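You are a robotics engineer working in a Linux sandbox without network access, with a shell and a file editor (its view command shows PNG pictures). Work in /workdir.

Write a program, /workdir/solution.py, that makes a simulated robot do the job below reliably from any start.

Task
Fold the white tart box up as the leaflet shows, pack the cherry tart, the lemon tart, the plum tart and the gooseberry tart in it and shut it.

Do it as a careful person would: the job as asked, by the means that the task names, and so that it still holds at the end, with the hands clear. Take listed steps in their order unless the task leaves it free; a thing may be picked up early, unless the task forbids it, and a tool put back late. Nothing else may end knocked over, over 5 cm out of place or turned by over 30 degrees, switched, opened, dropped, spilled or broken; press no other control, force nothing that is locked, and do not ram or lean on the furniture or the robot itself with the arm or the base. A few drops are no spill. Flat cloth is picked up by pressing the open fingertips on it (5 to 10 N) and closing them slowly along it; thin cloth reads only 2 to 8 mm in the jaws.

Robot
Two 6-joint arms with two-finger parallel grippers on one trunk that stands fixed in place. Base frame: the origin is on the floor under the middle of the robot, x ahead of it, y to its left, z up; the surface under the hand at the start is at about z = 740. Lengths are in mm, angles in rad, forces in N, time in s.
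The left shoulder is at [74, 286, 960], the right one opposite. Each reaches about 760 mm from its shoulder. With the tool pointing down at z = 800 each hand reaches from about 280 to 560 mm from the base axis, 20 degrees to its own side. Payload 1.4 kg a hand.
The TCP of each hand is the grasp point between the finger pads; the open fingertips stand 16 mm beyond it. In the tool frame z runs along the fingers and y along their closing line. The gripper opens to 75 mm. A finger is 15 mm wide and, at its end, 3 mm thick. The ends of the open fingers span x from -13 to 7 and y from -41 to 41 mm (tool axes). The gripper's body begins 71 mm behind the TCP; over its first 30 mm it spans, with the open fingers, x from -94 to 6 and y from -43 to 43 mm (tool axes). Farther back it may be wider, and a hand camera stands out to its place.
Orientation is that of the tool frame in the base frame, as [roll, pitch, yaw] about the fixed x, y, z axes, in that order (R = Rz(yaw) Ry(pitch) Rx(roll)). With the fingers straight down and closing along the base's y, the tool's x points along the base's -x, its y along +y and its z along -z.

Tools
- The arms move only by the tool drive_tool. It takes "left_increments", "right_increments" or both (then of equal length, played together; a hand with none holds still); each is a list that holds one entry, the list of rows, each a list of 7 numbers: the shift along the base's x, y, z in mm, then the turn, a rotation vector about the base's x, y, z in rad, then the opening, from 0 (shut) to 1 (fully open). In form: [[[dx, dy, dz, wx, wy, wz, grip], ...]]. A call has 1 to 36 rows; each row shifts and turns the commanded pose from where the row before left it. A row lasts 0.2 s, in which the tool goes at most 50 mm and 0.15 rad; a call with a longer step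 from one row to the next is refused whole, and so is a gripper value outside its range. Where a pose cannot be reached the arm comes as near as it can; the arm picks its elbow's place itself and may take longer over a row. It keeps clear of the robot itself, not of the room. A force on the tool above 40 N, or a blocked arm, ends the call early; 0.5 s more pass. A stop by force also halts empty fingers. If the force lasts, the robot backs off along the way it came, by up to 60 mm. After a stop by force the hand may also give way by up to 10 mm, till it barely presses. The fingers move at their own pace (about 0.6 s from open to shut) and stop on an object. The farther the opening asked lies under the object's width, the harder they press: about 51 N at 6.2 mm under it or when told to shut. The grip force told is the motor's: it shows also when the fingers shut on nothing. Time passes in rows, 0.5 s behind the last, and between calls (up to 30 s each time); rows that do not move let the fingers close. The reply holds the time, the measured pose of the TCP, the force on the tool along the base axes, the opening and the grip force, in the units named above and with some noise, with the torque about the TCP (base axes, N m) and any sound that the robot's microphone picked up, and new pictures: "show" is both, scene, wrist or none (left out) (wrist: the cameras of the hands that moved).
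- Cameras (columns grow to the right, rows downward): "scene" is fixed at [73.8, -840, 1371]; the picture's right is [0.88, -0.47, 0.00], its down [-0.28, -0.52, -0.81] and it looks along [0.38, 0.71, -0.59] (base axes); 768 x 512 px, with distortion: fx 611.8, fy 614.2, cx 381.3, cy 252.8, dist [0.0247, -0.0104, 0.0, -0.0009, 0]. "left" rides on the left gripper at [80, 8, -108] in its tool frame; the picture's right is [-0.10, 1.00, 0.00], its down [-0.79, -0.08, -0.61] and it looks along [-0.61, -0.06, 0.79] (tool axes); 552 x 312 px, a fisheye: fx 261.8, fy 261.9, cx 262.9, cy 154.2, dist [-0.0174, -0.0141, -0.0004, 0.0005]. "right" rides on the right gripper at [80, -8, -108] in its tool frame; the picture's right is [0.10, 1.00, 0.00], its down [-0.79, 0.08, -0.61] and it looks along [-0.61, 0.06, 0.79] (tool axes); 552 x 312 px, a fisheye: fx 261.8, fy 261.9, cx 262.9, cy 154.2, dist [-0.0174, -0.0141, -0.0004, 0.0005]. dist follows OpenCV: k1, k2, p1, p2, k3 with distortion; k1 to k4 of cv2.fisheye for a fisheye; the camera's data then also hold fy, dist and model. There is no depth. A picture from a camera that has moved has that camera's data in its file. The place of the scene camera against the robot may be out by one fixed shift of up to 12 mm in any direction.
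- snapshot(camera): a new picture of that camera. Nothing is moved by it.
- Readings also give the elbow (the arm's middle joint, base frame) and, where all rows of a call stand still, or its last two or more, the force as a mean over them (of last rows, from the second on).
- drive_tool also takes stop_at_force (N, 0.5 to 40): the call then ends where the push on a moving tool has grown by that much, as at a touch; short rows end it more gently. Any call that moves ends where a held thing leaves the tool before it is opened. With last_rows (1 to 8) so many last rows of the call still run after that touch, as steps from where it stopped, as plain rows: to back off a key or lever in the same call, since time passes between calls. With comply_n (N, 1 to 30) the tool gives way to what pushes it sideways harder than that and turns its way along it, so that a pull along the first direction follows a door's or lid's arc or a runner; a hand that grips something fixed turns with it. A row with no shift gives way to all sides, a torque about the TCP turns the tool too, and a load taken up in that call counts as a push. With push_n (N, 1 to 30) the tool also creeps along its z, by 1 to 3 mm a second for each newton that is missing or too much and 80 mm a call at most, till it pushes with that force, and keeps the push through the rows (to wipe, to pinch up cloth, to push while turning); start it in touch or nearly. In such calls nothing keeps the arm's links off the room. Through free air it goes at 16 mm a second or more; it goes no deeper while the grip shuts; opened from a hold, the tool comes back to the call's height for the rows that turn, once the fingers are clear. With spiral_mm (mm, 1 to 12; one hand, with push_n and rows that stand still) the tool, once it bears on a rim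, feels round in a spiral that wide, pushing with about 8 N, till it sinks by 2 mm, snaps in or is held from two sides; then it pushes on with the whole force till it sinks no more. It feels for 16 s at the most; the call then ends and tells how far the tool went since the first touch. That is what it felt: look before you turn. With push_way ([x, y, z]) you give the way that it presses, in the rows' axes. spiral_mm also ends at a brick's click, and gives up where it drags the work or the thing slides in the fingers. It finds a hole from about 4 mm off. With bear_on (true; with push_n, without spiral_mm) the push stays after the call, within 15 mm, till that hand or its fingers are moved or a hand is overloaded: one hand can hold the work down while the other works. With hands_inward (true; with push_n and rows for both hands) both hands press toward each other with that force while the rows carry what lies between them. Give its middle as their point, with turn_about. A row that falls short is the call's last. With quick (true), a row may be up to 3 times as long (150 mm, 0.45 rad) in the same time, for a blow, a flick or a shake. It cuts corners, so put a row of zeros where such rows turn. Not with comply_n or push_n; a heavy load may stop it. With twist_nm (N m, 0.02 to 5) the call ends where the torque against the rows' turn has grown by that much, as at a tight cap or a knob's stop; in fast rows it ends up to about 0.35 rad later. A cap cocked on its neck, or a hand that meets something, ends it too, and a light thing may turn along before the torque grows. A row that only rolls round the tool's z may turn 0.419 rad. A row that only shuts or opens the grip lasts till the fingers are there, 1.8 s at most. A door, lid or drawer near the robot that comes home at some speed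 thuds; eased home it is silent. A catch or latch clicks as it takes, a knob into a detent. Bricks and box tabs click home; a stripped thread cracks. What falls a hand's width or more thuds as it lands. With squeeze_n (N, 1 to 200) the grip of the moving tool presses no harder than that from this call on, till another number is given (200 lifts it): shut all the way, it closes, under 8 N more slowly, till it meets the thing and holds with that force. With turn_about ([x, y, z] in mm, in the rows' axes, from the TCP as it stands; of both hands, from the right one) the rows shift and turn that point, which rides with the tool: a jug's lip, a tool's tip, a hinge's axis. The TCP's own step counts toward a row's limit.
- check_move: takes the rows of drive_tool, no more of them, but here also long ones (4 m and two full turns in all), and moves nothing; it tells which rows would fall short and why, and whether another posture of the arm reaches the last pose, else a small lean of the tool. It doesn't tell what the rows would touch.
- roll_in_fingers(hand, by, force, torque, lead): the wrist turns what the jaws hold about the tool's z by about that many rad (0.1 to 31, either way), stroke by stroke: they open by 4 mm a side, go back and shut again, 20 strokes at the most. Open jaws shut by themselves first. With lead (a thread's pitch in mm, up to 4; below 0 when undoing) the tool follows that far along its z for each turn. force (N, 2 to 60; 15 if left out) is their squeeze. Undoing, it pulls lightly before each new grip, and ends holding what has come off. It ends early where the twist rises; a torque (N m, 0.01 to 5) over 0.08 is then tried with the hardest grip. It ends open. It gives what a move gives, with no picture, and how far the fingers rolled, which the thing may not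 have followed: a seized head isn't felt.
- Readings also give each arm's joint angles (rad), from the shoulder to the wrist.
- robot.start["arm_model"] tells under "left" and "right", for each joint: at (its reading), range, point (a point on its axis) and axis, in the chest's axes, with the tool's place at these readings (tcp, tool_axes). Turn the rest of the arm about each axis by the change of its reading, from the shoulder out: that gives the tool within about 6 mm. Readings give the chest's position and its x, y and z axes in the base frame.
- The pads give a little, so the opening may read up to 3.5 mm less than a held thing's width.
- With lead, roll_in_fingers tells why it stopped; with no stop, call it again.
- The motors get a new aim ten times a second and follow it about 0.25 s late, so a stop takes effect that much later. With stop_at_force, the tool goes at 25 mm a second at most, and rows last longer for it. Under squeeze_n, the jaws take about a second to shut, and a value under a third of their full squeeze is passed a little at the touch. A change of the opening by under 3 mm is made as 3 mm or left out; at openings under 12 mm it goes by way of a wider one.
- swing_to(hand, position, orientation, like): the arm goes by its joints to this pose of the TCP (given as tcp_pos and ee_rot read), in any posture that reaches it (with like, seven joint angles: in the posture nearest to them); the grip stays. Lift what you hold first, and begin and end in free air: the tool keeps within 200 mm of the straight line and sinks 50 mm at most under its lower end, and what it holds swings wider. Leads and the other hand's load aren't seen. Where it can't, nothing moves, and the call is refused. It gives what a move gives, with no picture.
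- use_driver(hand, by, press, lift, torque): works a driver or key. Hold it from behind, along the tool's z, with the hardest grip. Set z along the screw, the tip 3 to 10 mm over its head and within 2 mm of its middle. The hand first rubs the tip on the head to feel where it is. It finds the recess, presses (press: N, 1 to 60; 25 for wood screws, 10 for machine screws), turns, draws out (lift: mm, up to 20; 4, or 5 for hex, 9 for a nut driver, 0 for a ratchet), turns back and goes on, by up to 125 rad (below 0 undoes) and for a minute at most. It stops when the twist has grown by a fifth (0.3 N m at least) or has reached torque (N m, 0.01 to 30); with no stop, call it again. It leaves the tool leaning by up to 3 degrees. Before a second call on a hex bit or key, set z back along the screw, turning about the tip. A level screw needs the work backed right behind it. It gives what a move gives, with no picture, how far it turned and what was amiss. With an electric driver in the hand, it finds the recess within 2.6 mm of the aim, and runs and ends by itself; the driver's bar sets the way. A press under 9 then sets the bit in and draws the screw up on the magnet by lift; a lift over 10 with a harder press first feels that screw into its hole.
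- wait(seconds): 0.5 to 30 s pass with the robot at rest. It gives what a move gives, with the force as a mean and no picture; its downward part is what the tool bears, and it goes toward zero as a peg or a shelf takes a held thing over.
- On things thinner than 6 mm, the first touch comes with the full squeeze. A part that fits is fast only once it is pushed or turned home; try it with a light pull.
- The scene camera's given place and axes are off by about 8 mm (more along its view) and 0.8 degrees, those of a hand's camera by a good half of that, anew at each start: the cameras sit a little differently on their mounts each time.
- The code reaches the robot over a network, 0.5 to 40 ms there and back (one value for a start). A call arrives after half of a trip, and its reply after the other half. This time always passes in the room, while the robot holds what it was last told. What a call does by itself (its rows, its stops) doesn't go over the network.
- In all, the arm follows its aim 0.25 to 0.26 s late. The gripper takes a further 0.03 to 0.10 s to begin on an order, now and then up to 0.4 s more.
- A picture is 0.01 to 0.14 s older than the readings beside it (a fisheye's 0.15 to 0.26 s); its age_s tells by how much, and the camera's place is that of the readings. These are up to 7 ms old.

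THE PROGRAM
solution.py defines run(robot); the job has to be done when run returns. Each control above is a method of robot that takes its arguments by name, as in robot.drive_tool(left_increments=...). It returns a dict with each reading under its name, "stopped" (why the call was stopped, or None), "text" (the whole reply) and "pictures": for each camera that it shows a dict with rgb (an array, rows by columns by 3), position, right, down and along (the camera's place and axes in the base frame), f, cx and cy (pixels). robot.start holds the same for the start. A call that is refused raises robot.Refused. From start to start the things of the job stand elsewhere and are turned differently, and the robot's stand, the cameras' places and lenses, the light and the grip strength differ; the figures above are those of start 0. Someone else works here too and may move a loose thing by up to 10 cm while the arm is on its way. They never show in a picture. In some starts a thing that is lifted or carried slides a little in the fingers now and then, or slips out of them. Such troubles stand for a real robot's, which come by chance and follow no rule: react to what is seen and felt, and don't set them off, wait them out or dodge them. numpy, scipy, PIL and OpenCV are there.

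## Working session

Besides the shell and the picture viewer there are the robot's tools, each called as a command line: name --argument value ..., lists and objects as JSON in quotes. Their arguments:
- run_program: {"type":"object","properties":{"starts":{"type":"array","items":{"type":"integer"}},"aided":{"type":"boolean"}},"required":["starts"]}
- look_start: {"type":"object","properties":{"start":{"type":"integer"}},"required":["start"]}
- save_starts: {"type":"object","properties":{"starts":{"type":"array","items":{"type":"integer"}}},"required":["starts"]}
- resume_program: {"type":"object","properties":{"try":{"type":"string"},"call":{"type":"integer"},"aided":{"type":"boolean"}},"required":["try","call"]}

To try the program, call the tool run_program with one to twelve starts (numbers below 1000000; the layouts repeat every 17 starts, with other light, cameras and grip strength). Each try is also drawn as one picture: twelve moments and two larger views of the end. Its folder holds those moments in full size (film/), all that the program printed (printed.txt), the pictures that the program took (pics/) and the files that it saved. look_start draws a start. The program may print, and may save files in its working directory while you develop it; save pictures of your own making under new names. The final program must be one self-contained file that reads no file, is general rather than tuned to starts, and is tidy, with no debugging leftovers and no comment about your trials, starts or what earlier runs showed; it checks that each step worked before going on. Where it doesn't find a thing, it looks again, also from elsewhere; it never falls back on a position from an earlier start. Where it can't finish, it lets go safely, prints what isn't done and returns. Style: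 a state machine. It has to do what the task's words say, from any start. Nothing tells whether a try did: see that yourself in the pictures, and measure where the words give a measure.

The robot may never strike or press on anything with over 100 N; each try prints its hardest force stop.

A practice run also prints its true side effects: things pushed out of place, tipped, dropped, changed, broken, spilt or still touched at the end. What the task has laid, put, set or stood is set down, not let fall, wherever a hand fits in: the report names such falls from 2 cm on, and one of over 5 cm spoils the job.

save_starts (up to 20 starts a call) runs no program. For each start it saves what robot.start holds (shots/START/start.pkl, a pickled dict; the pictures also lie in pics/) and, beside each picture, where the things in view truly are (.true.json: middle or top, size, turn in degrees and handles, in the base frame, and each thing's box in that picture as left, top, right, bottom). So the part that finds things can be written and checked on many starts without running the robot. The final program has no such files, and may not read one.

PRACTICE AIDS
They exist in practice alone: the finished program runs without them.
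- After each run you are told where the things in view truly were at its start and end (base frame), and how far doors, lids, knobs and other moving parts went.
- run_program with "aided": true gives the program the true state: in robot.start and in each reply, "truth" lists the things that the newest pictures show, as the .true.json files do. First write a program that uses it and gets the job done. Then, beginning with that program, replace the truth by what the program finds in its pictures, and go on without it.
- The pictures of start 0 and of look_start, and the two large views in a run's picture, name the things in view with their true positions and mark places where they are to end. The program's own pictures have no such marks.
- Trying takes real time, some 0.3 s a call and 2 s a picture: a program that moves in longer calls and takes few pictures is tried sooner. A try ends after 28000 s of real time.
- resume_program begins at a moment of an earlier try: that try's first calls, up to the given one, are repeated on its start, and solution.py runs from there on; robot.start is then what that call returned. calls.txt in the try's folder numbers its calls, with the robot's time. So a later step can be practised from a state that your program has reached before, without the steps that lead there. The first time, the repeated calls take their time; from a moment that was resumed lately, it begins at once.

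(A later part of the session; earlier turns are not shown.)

run_program --starts '[21,22,24,28,29,31,45,8,10,15,16,2]' --aided true

```text
start 21: the program ran to its end; ended at 2069 s after 993 calls; force stops 0; side effects: none; picture: runs/098_start21/film.png
truly, at the start (base frame, mm): white tart box middle [512.0, 156.0, 741.0], turned 170.0 degrees; cherry tart middle [384.0, 476.0, 750.0], turned -158.0 degrees; white tart box inside top [512.0, 154.0, 743.0], turned 170.0 degrees; lemon tart middle [701.0, 379.0, 750.0], turned 97.0 degrees; plum tart middle [406.0, -256.0, 750.0], turned 76.0 degrees; gooseberry tart middle [349.0, -337.0, 750.0], turned -92.0 degrees; white tart box right lid wing middle [378.0, -46.0, 741.0], turned to 0.0 degrees (shut 90.0, open 0.0); white tart box right side middle [407.0, 175.0, 741.0], turned to -0.0 degrees (shut 90.0, open 0.0); white tart box right front ear middle [427.0, 285.0, 741.0], turned to -0.0 degrees (shut 90.0, open 0.0); white tart box lid flap middle [456.0, -161.0, 741.0], turned to 0.0 degrees (shut 90.0, open 0.0); white tart box lid middle [474.0, -60.0, 741.0], turned to 0.0 degrees (shut 90.0, open 0.0); white tart box right back ear middle [388.0, 65.0, 741.0], turned to 0.0 degrees (shut 90.0, open 0.0); white tart box front wall middle [532.0, 266.0, 741.0], turned to -0.0 degrees (shut 90.0, open 0.0); white tart box back wall middle [493.0, 45.0, 741.0], turned to -0.0 degrees (shut 90.0, open 0.0); white tart box wall top middle [537.0, 295.0, 741.0], turned to -0.0 degrees (shut 90.0, open 0.0); white tart box inner wall middle [542.0, 323.0, 741.0], turned to -0.0 degrees (shut 90.0, open 0.0)
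truly, at the end (base frame, mm): white tart box middle [364.0, 13.0, 741.0], turned 180.0 degrees; white tart box wall top middle [365.0, 96.0, 793.0], turned to 86.1 degrees (shut 90.0, open 0.0); white tart box front wall middle [365.0, 100.0, 767.0], turned to 89.4 degrees (shut 90.0, open 0.0); white tart box right back ear middle [311.0, -71.0, 767.0], turned to 89.5 degrees (shut 90.0, open 0.0); white tart box back wall middle [364.0, -75.0, 767.0], turned to 87.5 degrees (shut 90.0, open 0.0); white tart box inner wall middle [365.0, 93.0, 768.0], turned to 93.1 degrees (shut 90.0, open 0.0); white tart box lid flap middle [364.0, 88.0, 774.0], turned to 88.0 degrees (shut 90.0, open 0.0); white tart box lid middle [364.0, 6.0, 794.0], turned to 91.6 degrees (shut 90.0, open 0.0); white tart box right side middle [282.0, 13.0, 767.0], turned to 89.2 degrees (shut 90.0, open 0.0); white tart box right lid wing middle [287.0, 9.0, 774.0], turned to 89.0 degrees (shut 90.0, open 0.0)
truly, parts that move: white tart box right lid wing turns from 90 (shut) to 0 (open) degrees: 0 at the start, 0 to 151.6 on the way, 89 at the end; white tart box right side turns from 90 (shut) to 0 (open) degrees: -0 at the start, -0 to 135.7 on the way, 89.2 at the end; white tart box right front ear turns from 90 (shut) to 0 (open) degrees: -0 at the start, -2.6 to 152.2 on the way, 89.6 at the end; white tart box lid flap turns from 90 (shut) to 0 (open) degrees: 0 at the start, 0 to 112.3 on the way, 88 at the end; white tart box lid turns from 90 (shut) to 0 (open) degrees: 0 at the start, -8 to 91.6 on the way, 91.6 at the end; white tart box right back ear turns from 90 (shut) to 0 (open) degrees: 0 at the start, -2.6 to 151 on the way, 89.5 at the end; white tart box front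 wall turns from 90 (shut) to 0 (open) degrees: -0 at the start, -0.9 to 90.6 on the way, 89.4 at the end; white tart box back wall turns from 90 (shut) to 0 (open) degrees: -0 at the start, -2.8 to 90.5 on the way, 87.5 at the end
The box is folded, packed and shut.

start 22: the program ran to its end; ended at 1809 s after 867 calls; force stops 0; side effects: none; picture: runs/098_start22/film.png
truly, at the start (base frame, mm): white tart box middle [480.0, -38.0, 741.0], turned -174.0 degrees; cherry tart middle [453.0, 383.0, 750.0], turned -130.0 degrees; white tart box inside top [480.0, -40.0, 743.0], turned -174.0 degrees; lemon tart middle [583.0, 246.0, 750.0], turned 121.0 degrees; plum tart middle [340.0, -350.0, 750.0], turned 123.0 degrees; gooseberry tart middle [588.0, -476.0, 750.0], turned -50.0 degrees; white tart box right front ear middle [362.0, 63.0, 741.0], turned to -0.0 degrees (shut 90.0, open 0.0); white tart box wall top middle [466.0, 102.0, 741.0], turned to -0.0 degrees (shut 90.0, open 0.0); white tart box inner wall middle [463.0, 131.0, 741.0], turned to -0.0 degrees (shut 90.0, open 0.0); white tart box front wall middle [469.0, 74.0, 741.0], turned to -0.0 degrees (shut 90.0, open 0.0); white tart box right side middle [373.0, -49.0, 741.0], turned to -0.0 degrees (shut 90.0, open 0.0); white tart box right back ear middle [384.0, -160.0, 741.0], turned to 0.0 degrees (shut 90.0, open 0.0); white tart box right lid wing middle [405.0, -269.0, 741.0], turned to 0.0 degrees (shut 90.0, open 0.0); white tart box left front ear middle [576.0, 84.0, 741.0], turned to -0.0 degrees (shut 90.0, open 0.0); white tart box back wall middle [491.0, -150.0, 741.0], turned to -0.0 degrees (shut 90.0, open 0.0); white tart box lid middle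 [501.0, -256.0, 741.0], turned to 0.0 degrees (shut 90.0, open 0.0)
truly, at the end (base frame, mm): white tart box middle [391.0, 3.0, 741.0], turned 177.0 degrees; white tart box wall top middle [395.0, 86.0, 793.0], turned to 84.2 degrees (shut 90.0, open 0.0); white tart box front wall middle [395.0, 90.0, 767.0], turned to 89.5 degrees (shut 90.0, open 0.0); white tart box inner wall middle [395.0, 82.0, 768.0], turned to 95.0 degrees (shut 90.0, open 0.0); white tart box lid flap middle [395.0, 78.0, 770.0], turned to 86.8 degrees (shut 90.0, open 0.0); white tart box back wall middle [387.0, -85.0, 767.0], turned to 87.5 degrees (shut 90.0, open 0.0); white tart box right side middle [309.0, 7.0, 767.0], turned to 89.3 degrees (shut 90.0, open 0.0); white tart box right lid wing middle [313.0, 3.0, 772.0], turned to 87.9 degrees (shut 90.0, open 0.0); white tart box lid middle [391.0, -4.0, 792.0], turned to 92.9 degrees (shut 90.0, open 0.0)
truly, parts that move: white tart box right front ear turns from 90 (shut) to 0 (open) degrees: -0 at the start, -0 to 151.9 on the way, 89.6 at the end; white tart box wall top turns from 90 (shut) to 0 (open) degrees: -0 at the start, -0.1 to 86 on the way, 84.2 at the end; white tart box inner wall turns from 90 (shut) to 0 (open) degrees: -0 at the start, -0 to 132.9 on the way, 95 at the end; white tart box front wall turns from 90 (shut) to 0 (open) degrees: -0 at the start, -0.1 to 90.6 on the way, 89.5 at the end; white tart box right side turns from 90 (shut) to 0 (open) degrees: -0 at the start, -0 to 128.9 on the way, 89.3 at the end; white tart box right back ear turns from 90 (shut) to 0 (open) degrees: 0 at the start, 0 to 151.5 on the way, 89.5 at the end; white tart box right lid wing turns from 90 (shut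) to 0 (open) degrees: 0 at the start, 0 to 152.7 on the way, 87.9 at the end; white tart box left front ear turns from 90 (shut) to 0 (open) degrees: -0 at the start, -4.2 to 145.1 on the way, 89.6 at the end
The box is folded, packed and shut.

start 24: the program ran to its end; ended at 2180 s after 1186 calls; force stops 0; side effects: none; picture: runs/098_start24/film.png
truly, at the start (base frame, mm): white tart box middle [479.0, 126.0, 741.0], turned -168.0 degrees; cherry tart middle [382.0, 394.0, 750.0], turned 69.0 degrees; white tart box inside top [479.0, 124.0, 743.0], turned -168.0 degrees; lemon tart middle [607.0, 351.0, 750.0], turned 92.0 degrees; plum tart middle [403.0, -309.0, 750.0], turned 112.0 degrees; gooseberry tart middle [490.0, -374.0, 750.0], turned 157.0 degrees; white tart box right front ear middle [352.0, 215.0, 741.0], turned to -0.0 degrees (shut 90.0, open 0.0); white tart box right side middle [374.0, 104.0, 741.0], turned to -0.0 degrees (shut 90.0, open 0.0); white tart box right lid wing middle [429.0, -112.0, 741.0], turned to 0.0 degrees (shut 90.0, open 0.0); white tart box front wall middle [457.0, 236.0, 741.0], turned to -0.0 degrees (shut 90.0, open 0.0); white tart box wall top middle [451.0, 264.0, 741.0], turned to -0.0 degrees (shut 90.0, open 0.0); white tart box right back ear middle [397.0, -5.0, 741.0], turned to 0.0 degrees (shut 90.0, open 0.0); white tart box inner wall middle [445.0, 292.0, 741.0], turned to -0.0 degrees (shut 90.0, open 0.0); white tart box lid middle [523.0, -89.0, 741.0], turned to 0.0 degrees (shut 90.0, open 0.0); white tart box back wall middle [502.0, 16.0, 741.0], turned to -0.0 degrees (shut 90.0, open 0.0); white tart box left front ear middle [561.0, 257.0, 741.0],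 turned to -0.0 degrees (shut 90.0, open 0.0)
truly, at the end (base frame, mm): white tart box middle [392.0, -4.0, 741.0], turned 178.0 degrees; cherry tart middle [382.0, 394.0, 750.0], turned 69.0 degrees; white tart box inside top [392.0, -6.0, 743.0], turned 178.0 degrees; lemon tart middle [425.0, 20.0, 753.0], turned 112.0 degrees; plum tart middle [624.0, -186.0, 750.0], turned -97.0 degrees; gooseberry tart middle [358.0, 18.0, 753.0], turned 137.0 degrees; white tart box lid flap middle [386.0, -208.0, 933.0], turned to 54.3 degrees (shut 90.0, open 0.0); white tart box right lid wing middle [309.0, -155.0, 859.0], turned to 85.1 degrees (shut 90.0, open 0.0); white tart box lid middle [387.0, -172.0, 845.0], turned to 13.7 degrees (shut 90.0, open 0.0); white tart box left lid wing middle [466.0, -159.0, 859.0], turned to 85.0 degrees (shut 90.0, open 0.0); white tart box back wall middle [389.0, -110.0, 759.0], turned to 43.5 degrees (shut 90.0, open 0.0); white tart box right back ear middle [336.0, -86.0, 768.0], turned to 90.2 degrees (shut 90.0, open 0.0); white tart box wall top middle [394.0, 79.0, 793.0], turned to 82.6 degrees (shut 90.0, open 0.0); white tart box left back ear middle [443.0, -91.0, 768.0], turned to 86.0 degrees (shut 90.0, open 0.0); white tart box front wall middle [394.0, 82.0, 767.0], turned to 89.5 degrees (shut 90.0, open 0.0); white tart box inner wall middle [394.0, 75.0, 768.0], turned to 96.5 degrees (shut 90.0, open 0.0)
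truly, parts that move: white tart box right front ear turns from 90 (shut) to 0 (open) degrees: -0 at the start, -2.4 to 151.5 on the way, 89.6 at the end; white tart box right side turns from 90 (shut) to 0 (open) degrees: -0 at the start, -0 to 135.6 on the way, 88.8 at the end; white tart box right lid wing turns from 90 (shut) to 0 (open) degrees: 0 at the start, -8.3 to 143.3 on the way, 85.1 at the end; white tart box front wall turns from 90 (shut) to 0 (open) degrees: -0 at the start, -2.5 to 90.6 on the way, 89.5 at the end; white tart box wall top turns from 90 (shut) to 0 (open) degrees: -0 at the start, -0.2 to 84.5 on the way, 82.6 at the end; white tart box right back ear turns from 90 (shut) to 0 (open) degrees: 0 at the start, -2.4 to 151.7 on the way, 90.2 at the end; white tart box inner wall turns from 90 (shut) to 0 (open) degrees: -0 at the start, -0 to 138.6 on the way, 96.5 at the end; white tart box lid turns from 90 (shut) to 0 (open) degrees: 0 at the start, -8.8 to 30 on the way, 13.7 at the end
Stopped: could not find the tarts. Not done: pack the tarts, shut the lid.

start 28: the program ran to its end; ended at 1772 s after 849 calls; force stops 0; side effects: gk tart3 broken; picture: runs/098_start28/film.png
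truly, at the start (base frame, mm): white tart box middle [456.0, 37.0, 741.0], turned -177.0 degrees; cherry tart middle [392.0, 442.0, 750.0], turned 79.0 degrees; white tart box inside top [456.0, 35.0, 743.0], turned -177.0 degrees; lemon tart middle [623.0, 300.0, 750.0], turned -90.0 degrees; plum tart middle [535.0, -404.0, 750.0], turned -133.0 degrees; gooseberry tart middle [393.0, -406.0, 750.0], turned 123.0 degrees; white tart box right back ear middle [355.0, -81.0, 741.0], turned to 0.0 degrees (shut 90.0, open 0.0); white tart box right lid wing middle [372.0, -191.0, 741.0], turned to 0.0 degrees (shut 90.0, open 0.0); white tart box right front ear middle [343.0, 143.0, 741.0], turned to -0.0 degrees (shut 90.0, open 0.0); white tart box right side middle [349.0, 31.0, 741.0], turned to 0.0 degrees (shut 90.0, open 0.0); white tart box back wall middle [462.0, -75.0, 741.0], turned to -0.0 degrees (shut 90.0, open 0.0); white tart box lid middle [468.0, -182.0, 741.0], turned to 0.0 degrees (shut 90.0, open 0.0); white tart box wall top middle [449.0, 178.0, 741.0], turned to -0.0 degrees (shut 90.0, open 0.0); white tart box front wall middle [450.0, 149.0, 741.0], turned to -0.0 degrees (shut 90.0, open 0.0); white tart box inner wall middle [447.0, 206.0, 741.0], turned to -0.0 degrees (shut 90.0, open 0.0); white tart box lid flap middle [474.0, -284.0, 741.0], turned to 0.0 degrees (shut 90.0, open 0.0)
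truly, at the end (base frame, mm): white tart box middle [424.0, -4.0, 741.0], turned -174.0 degrees; white tart box wall top middle [415.0, 80.0, 793.0], turned to 88.2 degrees (shut 90.0, open 0.0); white tart box right back ear middle [379.0, -92.0, 767.0], turned to 89.4 degrees (shut 90.0, open 0.0); white tart box front wall middle [415.0, 83.0, 767.0], turned to 89.4 degrees (shut 90.0, open 0.0); white tart box lid flap middle [416.0, 71.0, 775.0], turned to 88.1 degrees (shut 90.0, open 0.0); white tart box back wall middle [433.0, -91.0, 767.0], turned to 87.4 degrees (shut 90.0, open 0.0); white tart box right lid wing middle [347.0, -15.0, 774.0], turned to 87.8 degrees (shut 90.0, open 0.0); white tart box right side middle [342.0, -12.0, 767.0], turned to 89.1 degrees (shut 90.0, open 0.0)
truly, parts that move: white tart box right back ear turns from 90 (shut) to 0 (open) degrees: 0 at the start, 0 to 152.4 on the way, 89.4 at the end; white tart box right lid wing turns from 90 (shut) to 0 (open) degrees: 0 at the start, 0 to 139 on the way, 87.8 at the end; white tart box right front ear turns from 90 (shut) to 0 (open) degrees: -0 at the start, -0 to 152.3 on the way, 89.6 at the end; white tart box right side turns from 90 (shut) to 0 (open) degrees: 0 at the start, 0 to 133 on the way, 89.1 at the end; white tart box back wall turns from 90 (shut) to 0 (open) degrees: -0 at the start, -0.5 to 90.5 on the way, 87.4 at the end; white tart box lid turns from 90 (shut) to 0 (open) degrees: 0 at the start, -6.8 to 91.4 on the way, 91.4 at the end; white tart box wall top turns from 90 (shut) to 0 (open) degrees: -0 at the start, -0.1 to 90 on the way, 88.2 at the end; white tart box front wall turns from 90 (shut) to 0 (open) degrees: -0 at the start, -0.1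 to 90.6 on the way, 89.4 at the end
The box is folded, packed and shut.

start 29: the program ran to its end; ended at 1950 s after 994 calls; force stops 0; side effects: none; picture: runs/098_start29/film.png
truly, at the start (base frame, mm): white tart box middle [521.0, 157.0, 741.0], turned -160.0 degrees; cherry tart middle [340.0, 308.0, 750.0], turned -178.0 degrees; white tart box inside top [521.0, 156.0, 743.0], turned -160.0 degrees; lemon tart middle [546.0, 456.0, 750.0], turned 28.0 degrees; plum tart middle [461.0, -209.0, 750.0], turned -110.0 degrees; gooseberry tart middle [603.0, -246.0, 750.0], turned -129.0 degrees; white tart box right back ear middle [459.0, 15.0, 741.0], turned to 0.0 degrees (shut 90.0, open 0.0); white tart box right lid wing middle [507.0, -85.0, 741.0], turned to 0.0 degrees (shut 90.0, open 0.0); white tart box right front ear middle [381.0, 225.0, 741.0], turned to -0.0 degrees (shut 90.0, open 0.0); white tart box right side middle [420.0, 120.0, 741.0], turned to -0.0 degrees (shut 90.0, open 0.0); white tart box inner wall middle [462.0, 316.0, 741.0], turned to -0.0 degrees (shut 90.0, open 0.0); white tart box wall top middle [472.0, 289.0, 741.0], turned to -0.0 degrees (shut 90.0, open 0.0); white tart box front wall middle [482.0, 262.0, 741.0], turned to -0.0 degrees (shut 90.0, open 0.0); white tart box back wall middle [560.0, 52.0, 741.0], turned to -0.0 degrees (shut 90.0, open 0.0); white tart box lid middle [597.0, -48.0, 741.0], turned to 0.0 degrees (shut 90.0, open 0.0); white tart box lid flap middle [633.0, -144.0, 741.0], turned to 0.0 degrees (shut 90.0, open 0.0)
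truly, at the end (base frame, mm): white tart box middle [406.0, -2.0, 741.0], turned -177.0 degrees; white tart box wall top middle [402.0, 82.0, 793.0], turned to 88.6 degrees (shut 90.0, open 0.0); white tart box right back ear middle [357.0, -87.0, 767.0], turned to 89.4 degrees (shut 90.0, open 0.0); white tart box front wall middle [402.0, 85.0, 767.0], turned to 89.4 degrees (shut 90.0, open 0.0); white tart box back wall middle [410.0, -89.0, 767.0], turned to 87.5 degrees (shut 90.0, open 0.0); white tart box inner wall middle [402.0, 78.0, 768.0], turned to 90.6 degrees (shut 90.0, open 0.0); white tart box lid flap middle [403.0, 74.0, 772.0], turned to 87.2 degrees (shut 90.0, open 0.0); white tart box right lid wing middle [329.0, -9.0, 773.0], turned to 87.8 degrees (shut 90.0, open 0.0); white tart box lid middle [407.0, -9.0, 793.0], turned to 92.5 degrees (shut 90.0, open 0.0); white tart box right side middle [325.0, -5.0, 767.0], turned to 89.3 degrees (shut 90.0, open 0.0)
truly, parts that move: white tart box right back ear turns from 90 (shut) to 0 (open) degrees: 0 at the start, -0.2 to 151.7 on the way, 89.4 at the end; white tart box right lid wing turns from 90 (shut) to 0 (open) degrees: 0 at the start, 0 to 152.4 on the way, 87.8 at the end; white tart box right front ear turns from 90 (shut) to 0 (open) degrees: -0 at the start, -0.3 to 152.2 on the way, 89.6 at the end; white tart box right side turns from 90 (shut) to 0 (open) degrees: -0 at the start, -0 to 134.3 on the way, 89.3 at the end; white tart box inner wall turns from 90 (shut) to 0 (open) degrees: -0 at the start, -0 to 138.6 on the way, 90.6 at the end; white tart box wall top turns from 90 (shut) to 0 (open) degrees: -0 at the start, -0.1 to 90.4 on the way, 88.6 at the end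; white tart box front wall turns from 90 (shut) to 0 (open) degrees: -0 at the start, -0.2 to 91 on the way, 89.4 at the end; white tart box back wall turns from 90 (shut) to 0 (open) degrees: -0 at the start, -0.2 to 90.5 on the way, 87.5 at the end
The box is folded, packed and shut.

start 31: the program ran to its end; ended at 1848 s after 881 calls; force stops 0; side effects: none; picture: runs/098_start31/film.png
truly, at the start (base frame, mm): white tart box middle [415.0, 48.0, 741.0], turned 170.0 degrees; cherry tart middle [440.0, 441.0, 750.0], turned 147.0 degrees; white tart box inside top [414.0, 47.0, 743.0], turned 170.0 degrees; lemon tart middle [543.0, 373.0, 750.0], turned -117.0 degrees; plum tart middle [332.0, -360.0, 750.0], turned -134.0 degrees; gooseberry tart middle [640.0, -308.0, 750.0], turned 64.0 degrees; white tart box right lid wing middle [279.0, -153.0, 741.0], turned to 0.0 degrees (shut 90.0, open 0.0); white tart box lid middle [375.0, -167.0, 741.0], turned to 0.0 degrees (shut 90.0, open 0.0); white tart box right back ear middle [289.0, -42.0, 741.0], turned to 0.0 degrees (shut 90.0, open 0.0); white tart box back wall middle [394.0, -62.0, 741.0], turned to -0.0 degrees (shut 90.0, open 0.0); white tart box lid flap middle [356.0, -268.0, 741.0], turned to 0.0 degrees (shut 90.0, open 0.0); white tart box right front ear middle [330.0, 178.0, 741.0], turned to -0.0 degrees (shut 90.0, open 0.0); white tart box left lid wing middle [469.0, -188.0, 741.0], turned to 0.0 degrees (shut 90.0, open 0.0); white tart box right side middle [309.0, 68.0, 741.0], turned to -0.0 degrees (shut 90.0, open 0.0); white tart box left back ear middle [499.0, -81.0, 741.0], turned to 0.0 degrees (shut 90.0, open 0.0); white tart box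 front wall middle [435.0, 159.0, 741.0], turned to -0.0 degrees (shut 90.0, open 0.0)
truly, at the end (base frame, mm): white tart box middle [376.0, 17.0, 741.0], turned 178.0 degrees; white tart box wall top middle [378.0, 101.0, 793.0], turned to 80.1 degrees (shut 90.0, open 0.0); white tart box front wall middle [378.0, 104.0, 767.0], turned to 89.5 degrees (shut 90.0, open 0.0); white tart box inner wall middle [378.0, 97.0, 768.0], turned to 99.0 degrees (shut 90.0, open 0.0); white tart box lid flap middle [378.0, 92.0, 769.0], turned to 86.5 degrees (shut 90.0, open 0.0); white tart box back wall middle [372.0, -70.0, 767.0], turned to 87.6 degrees (shut 90.0, open 0.0); white tart box right side middle [294.0, 20.0, 767.0], turned to 89.4 degrees (shut 90.0, open 0.0); white tart box right lid wing middle [298.0, 16.0, 771.0], turned to 87.9 degrees (shut 90.0, open 0.0); white tart box lid middle [375.0, 10.0, 791.0], turned to 93.3 degrees (shut 90.0, open 0.0)
truly, parts that move: white tart box right lid wing turns from 90 (shut) to 0 (open) degrees: 0 at the start, 0 to 153.5 on the way, 87.9 at the end; white tart box lid turns from 90 (shut) to 0 (open) degrees: 0 at the start, -7.8 to 93.3 on the way, 93.3 at the end; white tart box right back ear turns from 90 (shut) to 0 (open) degrees: 0 at the start, -1.2 to 152 on the way, 89.7 at the end; white tart box back wall turns from 90 (shut) to 0 (open) degrees: -0 at the start, -0.8 to 90.5 on the way, 87.6 at the end; white tart box lid flap turns from 90 (shut) to 0 (open) degrees: 0 at the start, 0 to 101.4 on the way, 86.5 at the end; white tart box right front ear turns from 90 (shut) to 0 (open) degrees: -0 at the start, -1.3 to 151.8 on the way, 89.6 at the end; white tart box left lid wing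 turns from 90 (shut) to 0 (open) degrees: 0 at the start, 0 to 152.3 on the way, 90.4 at the end; white tart box right side turns from 90 (shut) to 0 (open) degrees: -0 at the start, -0 to 134.9 on the way, 89.4 at the end
The box is folded, packed and shut.

start 45: the program ran to its end; ended at 1895 s after 941 calls; force stops 0; side effects: none; picture: runs/098_start45/film.png
truly, at the start (base frame, mm): white tart box middle [456.0, 37.0, 741.0], turned -177.0 degrees; cherry tart middle [392.0, 442.0, 750.0], turned 79.0 degrees; white tart box inside top [456.0, 35.0, 743.0], turned -177.0 degrees; lemon tart middle [623.0, 300.0, 750.0], turned -90.0 degrees; plum tart middle [535.0, -403.0, 750.0], turned -133.0 degrees; gooseberry tart middle [393.0, -406.0, 750.0], turned 123.0 degrees; white tart box right front ear middle [343.0, 144.0, 741.0], turned to -0.0 degrees (shut 90.0, open 0.0); white tart box right back ear middle [355.0, -80.0, 741.0], turned to 0.0 degrees (shut 90.0, open 0.0); white tart box right side middle [349.0, 31.0, 741.0], turned to 0.0 degrees (shut 90.0, open 0.0); white tart box right lid wing middle [372.0, -191.0, 741.0], turned to 0.0 degrees (shut 90.0, open 0.0); white tart box front wall middle [450.0, 149.0, 741.0], turned to -0.0 degrees (shut 90.0, open 0.0); white tart box wall top middle [449.0, 178.0, 741.0], turned to -0.0 degrees (shut 90.0, open 0.0); white tart box inner wall middle [447.0, 206.0, 741.0], turned to -0.0 degrees (shut 90.0, open 0.0); white tart box back wall middle [462.0, -75.0, 741.0], turned to -0.0 degrees (shut 90.0, open 0.0); white tart box lid middle [468.0, -182.0, 741.0], turned to 0.0 degrees (shut 90.0, open 0.0); white tart box lid flap middle [474.0, -284.0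, 741.0], turned to 0.0 degrees (shut 90.0, open 0.0)
truly, at the end (base frame, mm): white tart box middle [401.0, 0.0, 741.0], turned 178.0 degrees; white tart box wall top middle [404.0, 84.0, 793.0], turned to 88.0 degrees (shut 90.0, open 0.0); white tart box front wall middle [404.0, 87.0, 767.0], turned to 89.4 degrees (shut 90.0, open 0.0); white tart box right back ear middle [344.0, -81.0, 767.0], turned to 89.4 degrees (shut 90.0, open 0.0); white tart box inner wall middle [404.0, 80.0, 768.0], turned to 91.2 degrees (shut 90.0, open 0.0); white tart box lid flap middle [404.0, 76.0, 772.0], turned to 87.5 degrees (shut 90.0, open 0.0); white tart box back wall middle [397.0, -87.0, 767.0], turned to 87.5 degrees (shut 90.0, open 0.0); white tart box right side middle [319.0, 4.0, 767.0], turned to 89.2 degrees (shut 90.0, open 0.0); white tart box right lid wing middle [323.0, 0.0, 773.0], turned to 87.8 degrees (shut 90.0, open 0.0)
truly, parts that move: white tart box right front ear turns from 90 (shut) to 0 (open) degrees: -0 at the start, -0 to 152.1 on the way, 89.6 at the end; white tart box right back ear turns from 90 (shut) to 0 (open) degrees: 0 at the start, 0 to 151.7 on the way, 89.4 at the end; white tart box right side turns from 90 (shut) to 0 (open) degrees: 0 at the start, 0 to 133.9 on the way, 89.2 at the end; white tart box right lid wing turns from 90 (shut) to 0 (open) degrees: 0 at the start, 0 to 141.2 on the way, 87.8 at the end; white tart box front wall turns from 90 (shut) to 0 (open) degrees: -0 at the start, -0.1 to 91.3 on the way, 89.4 at the end; white tart box wall top turns from 90 (shut) to 0 (open) degrees: -0 at the start, -0.9 to 89.8 on the way, 88 at the end; white tart box inner wall turns from 90 (shut) to 0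 (open) degrees: -0 at the start, -0 to 141.2 on the way, 91.2 at the end; white tart box back wall turns from 90 (shut) to 0 (open) degrees: -0 at the start, -0.5 to 90.5 on the way, 87.5 at the end
The box is folded, packed and shut.

start 8: the program ran to its end; ended at 1914 s after 977 calls; force stops 0; side effects: none; picture: runs/098_start8/film.png
truly, at the start (base frame, mm): white tart box middle [358.0, -24.0, 741.0], turned 150.0 degrees; cherry tart middle [227.0, 286.0, 750.0], turned 148.0 degrees; white tart box inside top [357.0, -25.0, 743.0], turned 150.0 degrees; lemon tart middle [513.0, 181.0, 750.0], turned -129.0 degrees; plum tart middle [320.0, -409.0, 750.0], turned -8.0 degrees; gooseberry tart middle [402.0, -350.0, 750.0], turned -74.0 degrees; white tart box left lid wing middle [330.0, -265.0, 741.0], turned to 0.0 degrees (shut 90.0, open 0.0); white tart box right side middle [265.0, 30.0, 741.0], turned to -0.0 degrees (shut 90.0, open 0.0); white tart box right front ear middle [322.0, 127.0, 741.0], turned to -0.0 degrees (shut 90.0, open 0.0); white tart box left back ear middle [395.0, -174.0, 741.0], turned to 0.0 degrees (shut 90.0, open 0.0); white tart box lid middle [248.0, -214.0, 741.0], turned to 0.0 degrees (shut 90.0, open 0.0); white tart box back wall middle [302.0, -121.0, 741.0], turned to -0.0 degrees (shut 90.0, open 0.0); white tart box front wall middle [414.0, 73.0, 741.0], turned to -0.0 degrees (shut 90.0, open 0.0); white tart box lid flap middle [197.0, -302.0, 741.0], turned to 0.0 degrees (shut 90.0, open 0.0); white tart box right back ear middle [209.0, -67.0, 741.0], turned to 0.0 degrees (shut 90.0, open 0.0); white tart box wall top middle [429.0, 98.0, 741.0], turned to -0.0 degrees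 (shut 90.0, open 0.0)
truly, at the end (base frame, mm): white tart box middle [378.0, 17.0, 741.0], turned 175.0 degrees; white tart box wall top middle [386.0, 100.0, 793.0], turned to 88.8 degrees (shut 90.0, open 0.0); white tart box front wall middle [386.0, 103.0, 767.0], turned to 89.4 degrees (shut 90.0, open 0.0); white tart box inner wall middle [385.0, 96.0, 767.0], turned to 90.4 degrees (shut 90.0, open 0.0); white tart box lid flap middle [385.0, 92.0, 771.0], turned to 86.9 degrees (shut 90.0, open 0.0); white tart box back wall middle [371.0, -70.0, 767.0], turned to 87.5 degrees (shut 90.0, open 0.0); white tart box right side middle [297.0, 24.0, 767.0], turned to 89.3 degrees (shut 90.0, open 0.0); white tart box right lid wing middle [301.0, 20.0, 772.0], turned to 87.9 degrees (shut 90.0, open 0.0); white tart box lid middle [378.0, 10.0, 792.0], turned to 92.8 degrees (shut 90.0, open 0.0)
truly, parts that move: white tart box left lid wing turns from 90 (shut) to 0 (open) degrees: 0 at the start, 0 to 145.9 on the way, 87.9 at the end; white tart box right side turns from 90 (shut) to 0 (open) degrees: -0 at the start, -0 to 135.4 on the way, 89.3 at the end; white tart box right front ear turns from 90 (shut) to 0 (open) degrees: -0 at the start, -2.1 to 152.3 on the way, 89.6 at the end; white tart box left back ear turns from 90 (shut) to 0 (open) degrees: 0 at the start, -0.5 to 151.3 on the way, 89.4 at the end; white tart box lid turns from 90 (shut) to 0 (open) degrees: 0 at the start, -5.5 to 92.8 on the way, 92.8 at the end; white tart box back wall turns from 90 (shut) to 0 (open) degrees: -0 at the start, -2.6 to 90.5 on the way, 87.5 at the end; white tart box front wall turns from 90 (shut) to 0 (open) degrees: -0 at the start, -0.1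 to 90.6 on the way, 89.4 at the end; white tart box lid flap turns from 90 (shut) to 0 (open) degrees: 0 at the start, 0 to 111.6 on the way, 86.9 at the end
The box is folded, packed and shut.

start 10: the program ran to its end; ended at 1864 s after 901 calls; force stops 1, the hardest at 40 N; side effects: none; picture: runs/098_start10/film.png
truly, at the start (base frame, mm): white tart box middle [470.0, -90.0, 741.0], turned -160.0 degrees; cherry tart middle [412.0, 238.0, 750.0], turned 17.0 degrees; white tart box inside top [470.0, -92.0, 743.0], turned -160.0 degrees; lemon tart middle [570.0, 330.0, 750.0], turned -44.0 degrees; plum tart middle [409.0, -449.0, 750.0], turned -56.0 degrees; gooseberry tart middle [722.0, -441.0, 750.0], turned -77.0 degrees; white tart box right back ear middle [407.0, -232.0, 741.0], turned to 0.0 degrees (shut 90.0, open 0.0); white tart box right front ear middle [331.0, -21.0, 741.0], turned to -0.0 degrees (shut 90.0, open 0.0); white tart box right side middle [369.0, -127.0, 741.0], turned to 0.0 degrees (shut 90.0, open 0.0); white tart box inner wall middle [412.0, 69.0, 741.0], turned to -0.0 degrees (shut 90.0, open 0.0); white tart box wall top middle [422.0, 43.0, 741.0], turned to -0.0 degrees (shut 90.0, open 0.0); white tart box front wall middle [431.0, 16.0, 741.0], turned to -0.0 degrees (shut 90.0, open 0.0); white tart box right lid wing middle [454.0, -332.0, 741.0], turned to 0.0 degrees (shut 90.0, open 0.0); white tart box back wall middle [508.0, -196.0, 741.0], turned to -0.0 degrees (shut 90.0, open 0.0); white tart box lid middle [544.0, -296.0, 741.0], turned to 0.0 degrees (shut 90.0, open 0.0); white tart box left front ear middle [532.0, 52.0, 741.0], turned to -0.0 degrees (shut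 90.0, open 0.0)
truly, at the end (base frame, mm): white tart box middle [421.0, -16.0, 741.0], turned 180.0 degrees; white tart box wall top middle [421.0, 67.0, 793.0], turned to 78.8 degrees (shut 90.0, open 0.0); white tart box right back ear middle [367.0, -99.0, 767.0], turned to 89.6 degrees (shut 90.0, open 0.0); white tart box front wall middle [421.0, 70.0, 767.0], turned to 89.6 degrees (shut 90.0, open 0.0); white tart box back wall middle [420.0, -104.0, 767.0], turned to 87.6 degrees (shut 90.0, open 0.0); white tart box inner wall middle [421.0, 63.0, 769.0], turned to 100.2 degrees (shut 90.0, open 0.0); white tart box lid flap middle [421.0, 59.0, 770.0], turned to 86.9 degrees (shut 90.0, open 0.0); white tart box right lid wing middle [343.0, -20.0, 772.0], turned to 87.9 degrees (shut 90.0, open 0.0); white tart box lid middle [421.0, -24.0, 792.0], turned to 92.9 degrees (shut 90.0, open 0.0); white tart box right side middle [339.0, -16.0, 767.0], turned to 89.3 degrees (shut 90.0, open 0.0)
truly, parts that move: white tart box right back ear turns from 90 (shut) to 0 (open) degrees: 0 at the start, -2.3 to 151.2 on the way, 89.6 at the end; white tart box right front ear turns from 90 (shut) to 0 (open) degrees: -0 at the start, -2.3 to 150.9 on the way, 89.6 at the end; white tart box right side turns from 90 (shut) to 0 (open) degrees: 0 at the start, 0 to 135.6 on the way, 89.3 at the end; white tart box inner wall turns from 90 (shut) to 0 (open) degrees: -0 at the start, -0 to 136 on the way, 100.2 at the end; white tart box wall top turns from 90 (shut) to 0 (open) degrees: -0 at the start, -0.1 to 80.6 on the way, 78.8 at the end; white tart box front wall turns from 90 (shut) to 0 (open) degrees: -0 at the start, -0.1 to 90.6 on the way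, 89.6 at the end; white tart box right lid wing turns from 90 (shut) to 0 (open) degrees: 0 at the start, 0 to 150.5 on the way, 87.9 at the end; white tart box back wall turns from 90 (shut) to 0 (open) degrees: -0 at the start, -1.6 to 90.5 on the way, 87.6 at the end
The box is folded, packed and shut.

start 15: the program ran to its end; ended at 1819 s after 862 calls; force stops 0; side effects: none; picture: runs/098_start15/film.png
truly, at the start (base frame, mm): white tart box middle [340.0, 121.0, 741.0], turned 165.0 degrees; cherry tart middle [421.0, 389.0, 750.0], turned 89.0 degrees; white tart box inside top [339.0, 119.0, 743.0], turned 165.0 degrees; lemon tart middle [333.0, 401.0, 750.0], turned 114.0 degrees; plum tart middle [515.0, -316.0, 750.0], turned -91.0 degrees; gooseberry tart middle [324.0, -411.0, 750.0], turned -37.0 degrees; white tart box right side middle [236.0, 148.0, 741.0], turned to -0.0 degrees (shut 90.0, open 0.0); white tart box right front ear middle [265.0, 256.0, 741.0], turned to -0.0 degrees (shut 90.0, open 0.0); white tart box front wall middle [368.0, 229.0, 741.0], turned to -0.0 degrees (shut 90.0, open 0.0); white tart box wall top middle [375.0, 257.0, 741.0], turned to -0.0 degrees (shut 90.0, open 0.0); white tart box inner wall middle [382.0, 285.0, 741.0], turned to -0.0 degrees (shut 90.0, open 0.0); white tart box right back ear middle [208.0, 39.0, 741.0], turned to 0.0 degrees (shut 90.0, open 0.0); white tart box back wall middle [312.0, 12.0, 741.0], turned to -0.0 degrees (shut 90.0, open 0.0); white tart box left side middle [444.0, 94.0, 741.0], turned to -0.0 degrees (shut 90.0, open 0.0); white tart box left front ear middle [472.0, 203.0, 741.0], turned to -0.0 degrees (shut 90.0, open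 0.0); white tart box left back ear middle [415.0, -14.0, 741.0], turned to 0.0 degrees (shut 90.0, open 0.0)
truly, at the end (base frame, mm): white tart box middle [362.0, 23.0, 741.0], turned 179.0 degrees; white tart box wall top middle [363.0, 106.0, 793.0], turned to 88.3 degrees (shut 90.0, open 0.0); white tart box front wall middle [363.0, 110.0, 767.0], turned to 89.4 degrees (shut 90.0, open 0.0); white tart box inner wall middle [363.0, 102.0, 768.0], turned to 90.9 degrees (shut 90.0, open 0.0); white tart box lid flap middle [363.0, 98.0, 773.0], turned to 87.7 degrees (shut 90.0, open 0.0); white tart box right back ear middle [308.0, -60.0, 767.0], turned to 89.4 degrees (shut 90.0, open 0.0); white tart box back wall middle [361.0, -65.0, 767.0], turned to 87.5 degrees (shut 90.0, open 0.0); white tart box right side middle [280.0, 24.0, 767.0], turned to 89.2 degrees (shut 90.0, open 0.0); white tart box right lid wing middle [285.0, 20.0, 774.0], turned to 88.6 degrees (shut 90.0, open 0.0); white tart box lid middle [362.0, 16.0, 793.0], turned to 91.9 degrees (shut 90.0, open 0.0)
truly, parts that move: white tart box right side turns from 90 (shut) to 0 (open) degrees: -0 at the start, -0 to 135.3 on the way, 89.2 at the end; white tart box right front ear turns from 90 (shut) to 0 (open) degrees: -0 at the start, -1.9 to 151.7 on the way, 89.6 at the end; white tart box front wall turns from 90 (shut) to 0 (open) degrees: -0 at the start, -0.4 to 90.9 on the way, 89.4 at the end; white tart box wall top turns from 90 (shut) to 0 (open) degrees: -0 at the start, -0.1 to 90 on the way, 88.3 at the end; white tart box inner wall turns from 90 (shut) to 0 (open) degrees: -0 at the start, -0 to 128.3 on the way, 90.9 at the end; white tart box right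 back ear turns from 90 (shut) to 0 (open) degrees: 0 at the start, -1.9 to 150.8 on the way, 89.4 at the end; white tart box back wall turns from 90 (shut) to 0 (open) degrees: -0 at the start, -2.3 to 90.5 on the way, 87.5 at the end; white tart box left side turns from 90 (shut) to 0 (open) degrees: -0 at the start, -0 to 134.1 on the way, 89.2 at the end
The box is folded, packed and shut.

start 16: the program ran to its end; ended at 2092 s after 1009 calls; force stops 0; side effects: none; picture: runs/098_start16/film.png
truly, at the start (base frame, mm): white tart box middle [396.0, 222.0, 741.0], turned 165.0 degrees; cherry tart middle [537.0, 492.0, 750.0], turned 75.0 degrees; white tart box inside top [395.0, 220.0, 743.0], turned 165.0 degrees; lemon tart middle [290.0, 438.0, 750.0], turned 157.0 degrees; plum tart middle [393.0, -265.0, 750.0], turned 60.0 degrees; gooseberry tart middle [598.0, -164.0, 750.0], turned -82.0 degrees; white tart box right side middle [292.0, 250.0, 741.0], turned to -0.0 degrees (shut 90.0, open 0.0); white tart box right front ear middle [322.0, 359.0, 741.0], turned to -0.0 degrees (shut 90.0, open 0.0); white tart box right back ear middle [263.0, 143.0, 741.0], turned to 0.0 degrees (shut 90.0, open 0.0); white tart box front wall middle [425.0, 330.0, 741.0], turned to -0.0 degrees (shut 90.0, open 0.0); white tart box back wall middle [366.0, 114.0, 741.0], turned to -0.0 degrees (shut 90.0, open 0.0); white tart box wall top middle [433.0, 358.0, 741.0], turned to -0.0 degrees (shut 90.0, open 0.0); white tart box inner wall middle [440.0, 386.0, 741.0], turned to -0.0 degrees (shut 90.0, open 0.0); white tart box left side middle [499.0, 194.0, 741.0], turned to -0.0 degrees (shut 90.0, open 0.0); white tart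 box lid flap middle [311.0, -88.0, 741.0], turned to 0.0 degrees (shut 90.0, open 0.0); white tart box right lid wing middle [243.0, 33.0, 741.0], turned to 0.0 degrees (shut 90.0, open 0.0)
truly, at the end (base frame, mm): white tart box middle [363.0, 13.0, 741.0], turned -173.0 degrees; white tart box wall top middle [353.0, 96.0, 793.0], turned to 88.4 degrees (shut 90.0, open 0.0); white tart box front wall middle [353.0, 100.0, 767.0], turned to 89.4 degrees (shut 90.0, open 0.0); white tart box right back ear middle [320.0, -76.0, 767.0], turned to 89.4 degrees (shut 90.0, open 0.0); white tart box inner wall middle [354.0, 93.0, 768.0], turned to 90.8 degrees (shut 90.0, open 0.0); white tart box lid flap middle [354.0, 88.0, 772.0], turned to 87.4 degrees (shut 90.0, open 0.0); white tart box back wall middle [373.0, -74.0, 767.0], turned to 87.5 degrees (shut 90.0, open 0.0); leaflet middle [613.0, 196.0, 873.0], turned -112.0 degrees; white tart box right lid wing middle [286.0, 0.0, 773.0], turned to 87.8 degrees (shut 90.0, open 0.0); white tart box lid middle [364.0, 6.0, 793.0], turned to 92.2 degrees (shut 90.0, open 0.0); white tart box right side middle [282.0, 4.0, 767.0], turned to 89.2 degrees (shut 90.0, open 0.0)
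truly, parts that move: white tart box right side turns from 90 (shut) to 0 (open) degrees: -0 at the start, -0 to 133.5 on the way, 89.2 at the end; white tart box right front ear turns from 90 (shut) to 0 (open) degrees: -0 at the start, -0 to 152.5 on the way, 89.6 at the end; white tart box right back ear turns from 90 (shut) to 0 (open) degrees: 0 at the start, -0.5 to 150.9 on the way, 89.4 at the end; white tart box front wall turns from 90 (shut) to 0 (open) degrees: -0 at the start, -1.5 to 91.2 on the way, 89.4 at the end; white tart box back wall turns from 90 (shut) to 0 (open) degrees: -0 at the start, -3 to 90.5 on the way, 87.5 at the end; white tart box wall top turns from 90 (shut) to 0 (open) degrees: -0 at the start, -0.1 to 90.2 on the way, 88.4 at the end; white tart box inner wall turns from 90 (shut) to 0 (open) degrees: -0 at the start, -0 to 138.5 on the way, 90.8 at the end; white tart box left side turns from 90 (shut) to 0 (open) degrees: -0 at the start, -0.1 to 136 on the way, 89.2 at the end
The box is folded, packed and shut.

start 2: the program ran to its end; ended at 1877 s after 916 calls; force stops 0; side effects: none; picture: runs/098_start2/film.png
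truly, at the start (base frame, mm): white tart box middle [396.0, 153.0, 741.0], turned -174.0 degrees; cherry tart middle [506.0, 485.0, 750.0], turned 120.0 degrees; white tart box inside top [396.0, 152.0, 743.0], turned -174.0 degrees; lemon tart middle [518.0, 394.0, 750.0], turned -88.0 degrees; plum tart middle [449.0, -249.0, 750.0], turned -151.0 degrees; gooseberry tart middle [342.0, -296.0, 750.0], turned -133.0 degrees; white tart box right front ear middle [278.0, 255.0, 741.0], turned to -0.0 degrees (shut 90.0, open 0.0); white tart box right back ear middle [301.0, 31.0, 741.0], turned to 0.0 degrees (shut 90.0, open 0.0); white tart box right lid wing middle [322.0, -78.0, 741.0], turned to 0.0 degrees (shut 90.0, open 0.0); white tart box front wall middle [384.0, 265.0, 741.0], turned to -0.0 degrees (shut 90.0, open 0.0); white tart box right side middle [289.0, 143.0, 741.0], turned to -0.0 degrees (shut 90.0, open 0.0); white tart box wall top middle [381.0, 294.0, 741.0], turned to -0.0 degrees (shut 90.0, open 0.0); white tart box inner wall middle [379.0, 322.0, 741.0], turned to -0.0 degrees (shut 90.0, open 0.0); white tart box back wall middle [407.0, 42.0, 741.0], turned to -0.0 degrees (shut 90.0, open 0.0); white tart box lid middle [418.0, -65.0, 741.0], turned to 0.0 degrees (shut 90.0, open 0.0); white tart box left front ear middle [491.0, 276.0, 741.0], turned to -0.0 degrees (shut 90.0, open 0.0)
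truly, at the end (base frame, mm): white tart box middle [377.0, 13.0, 741.0], turned 179.0 degrees; white tart box wall top middle [379.0, 96.0, 793.0], turned to 87.9 degrees (shut 90.0, open 0.0); white tart box front wall middle [380.0, 99.0, 767.0], turned to 89.4 degrees (shut 90.0, open 0.0); white tart box inner wall middle [379.0, 92.0, 768.0], turned to 91.3 degrees (shut 90.0, open 0.0); white tart box lid flap middle [379.0, 88.0, 772.0], turned to 87.5 degrees (shut 90.0, open 0.0); white tart box back wall middle [375.0, -75.0, 767.0], turned to 87.5 degrees (shut 90.0, open 0.0); white tart box right side middle [296.0, 15.0, 767.0], turned to 89.2 degrees (shut 90.0, open 0.0); white tart box right lid wing middle [300.0, 11.0, 773.0], turned to 87.8 degrees (shut 90.0, open 0.0); white tart box lid middle [377.0, 5.0, 793.0], turned to 92.2 degrees (shut 90.0, open 0.0)
truly, parts that move: white tart box right front ear turns from 90 (shut) to 0 (open) degrees: -0 at the start, -0.6 to 151.8 on the way, 89.6 at the end; white tart box right back ear turns from 90 (shut) to 0 (open) degrees: 0 at the start, -0.6 to 151.7 on the way, 89.5 at the end; white tart box right lid wing turns from 90 (shut) to 0 (open) degrees: 0 at the start, 0 to 158.3 on the way, 87.8 at the end; white tart box front wall turns from 90 (shut) to 0 (open) degrees: -0 at the start, -0.3 to 90.6 on the way, 89.4 at the end; white tart box right side turns from 90 (shut) to 0 (open) degrees: -0 at the start, -0 to 134.5 on the way, 89.2 at the end; white tart box wall top turns from 90 (shut) to 0 (open) degrees: -0 at the start, -0.2 to 89.6 on the way, 87.9 at the end; white tart box inner wall turns from 90 (shut) to 0 (open) degrees: -0 at the start, -0 to 131 on the way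, 91.3 at the end; white tart box back wall turns from 90 (shut) to 0 (open) degrees: -0 at the start, -2.3 to 90.5 on the way, 87.5 at the end
The box is folded, packed and shut.
```

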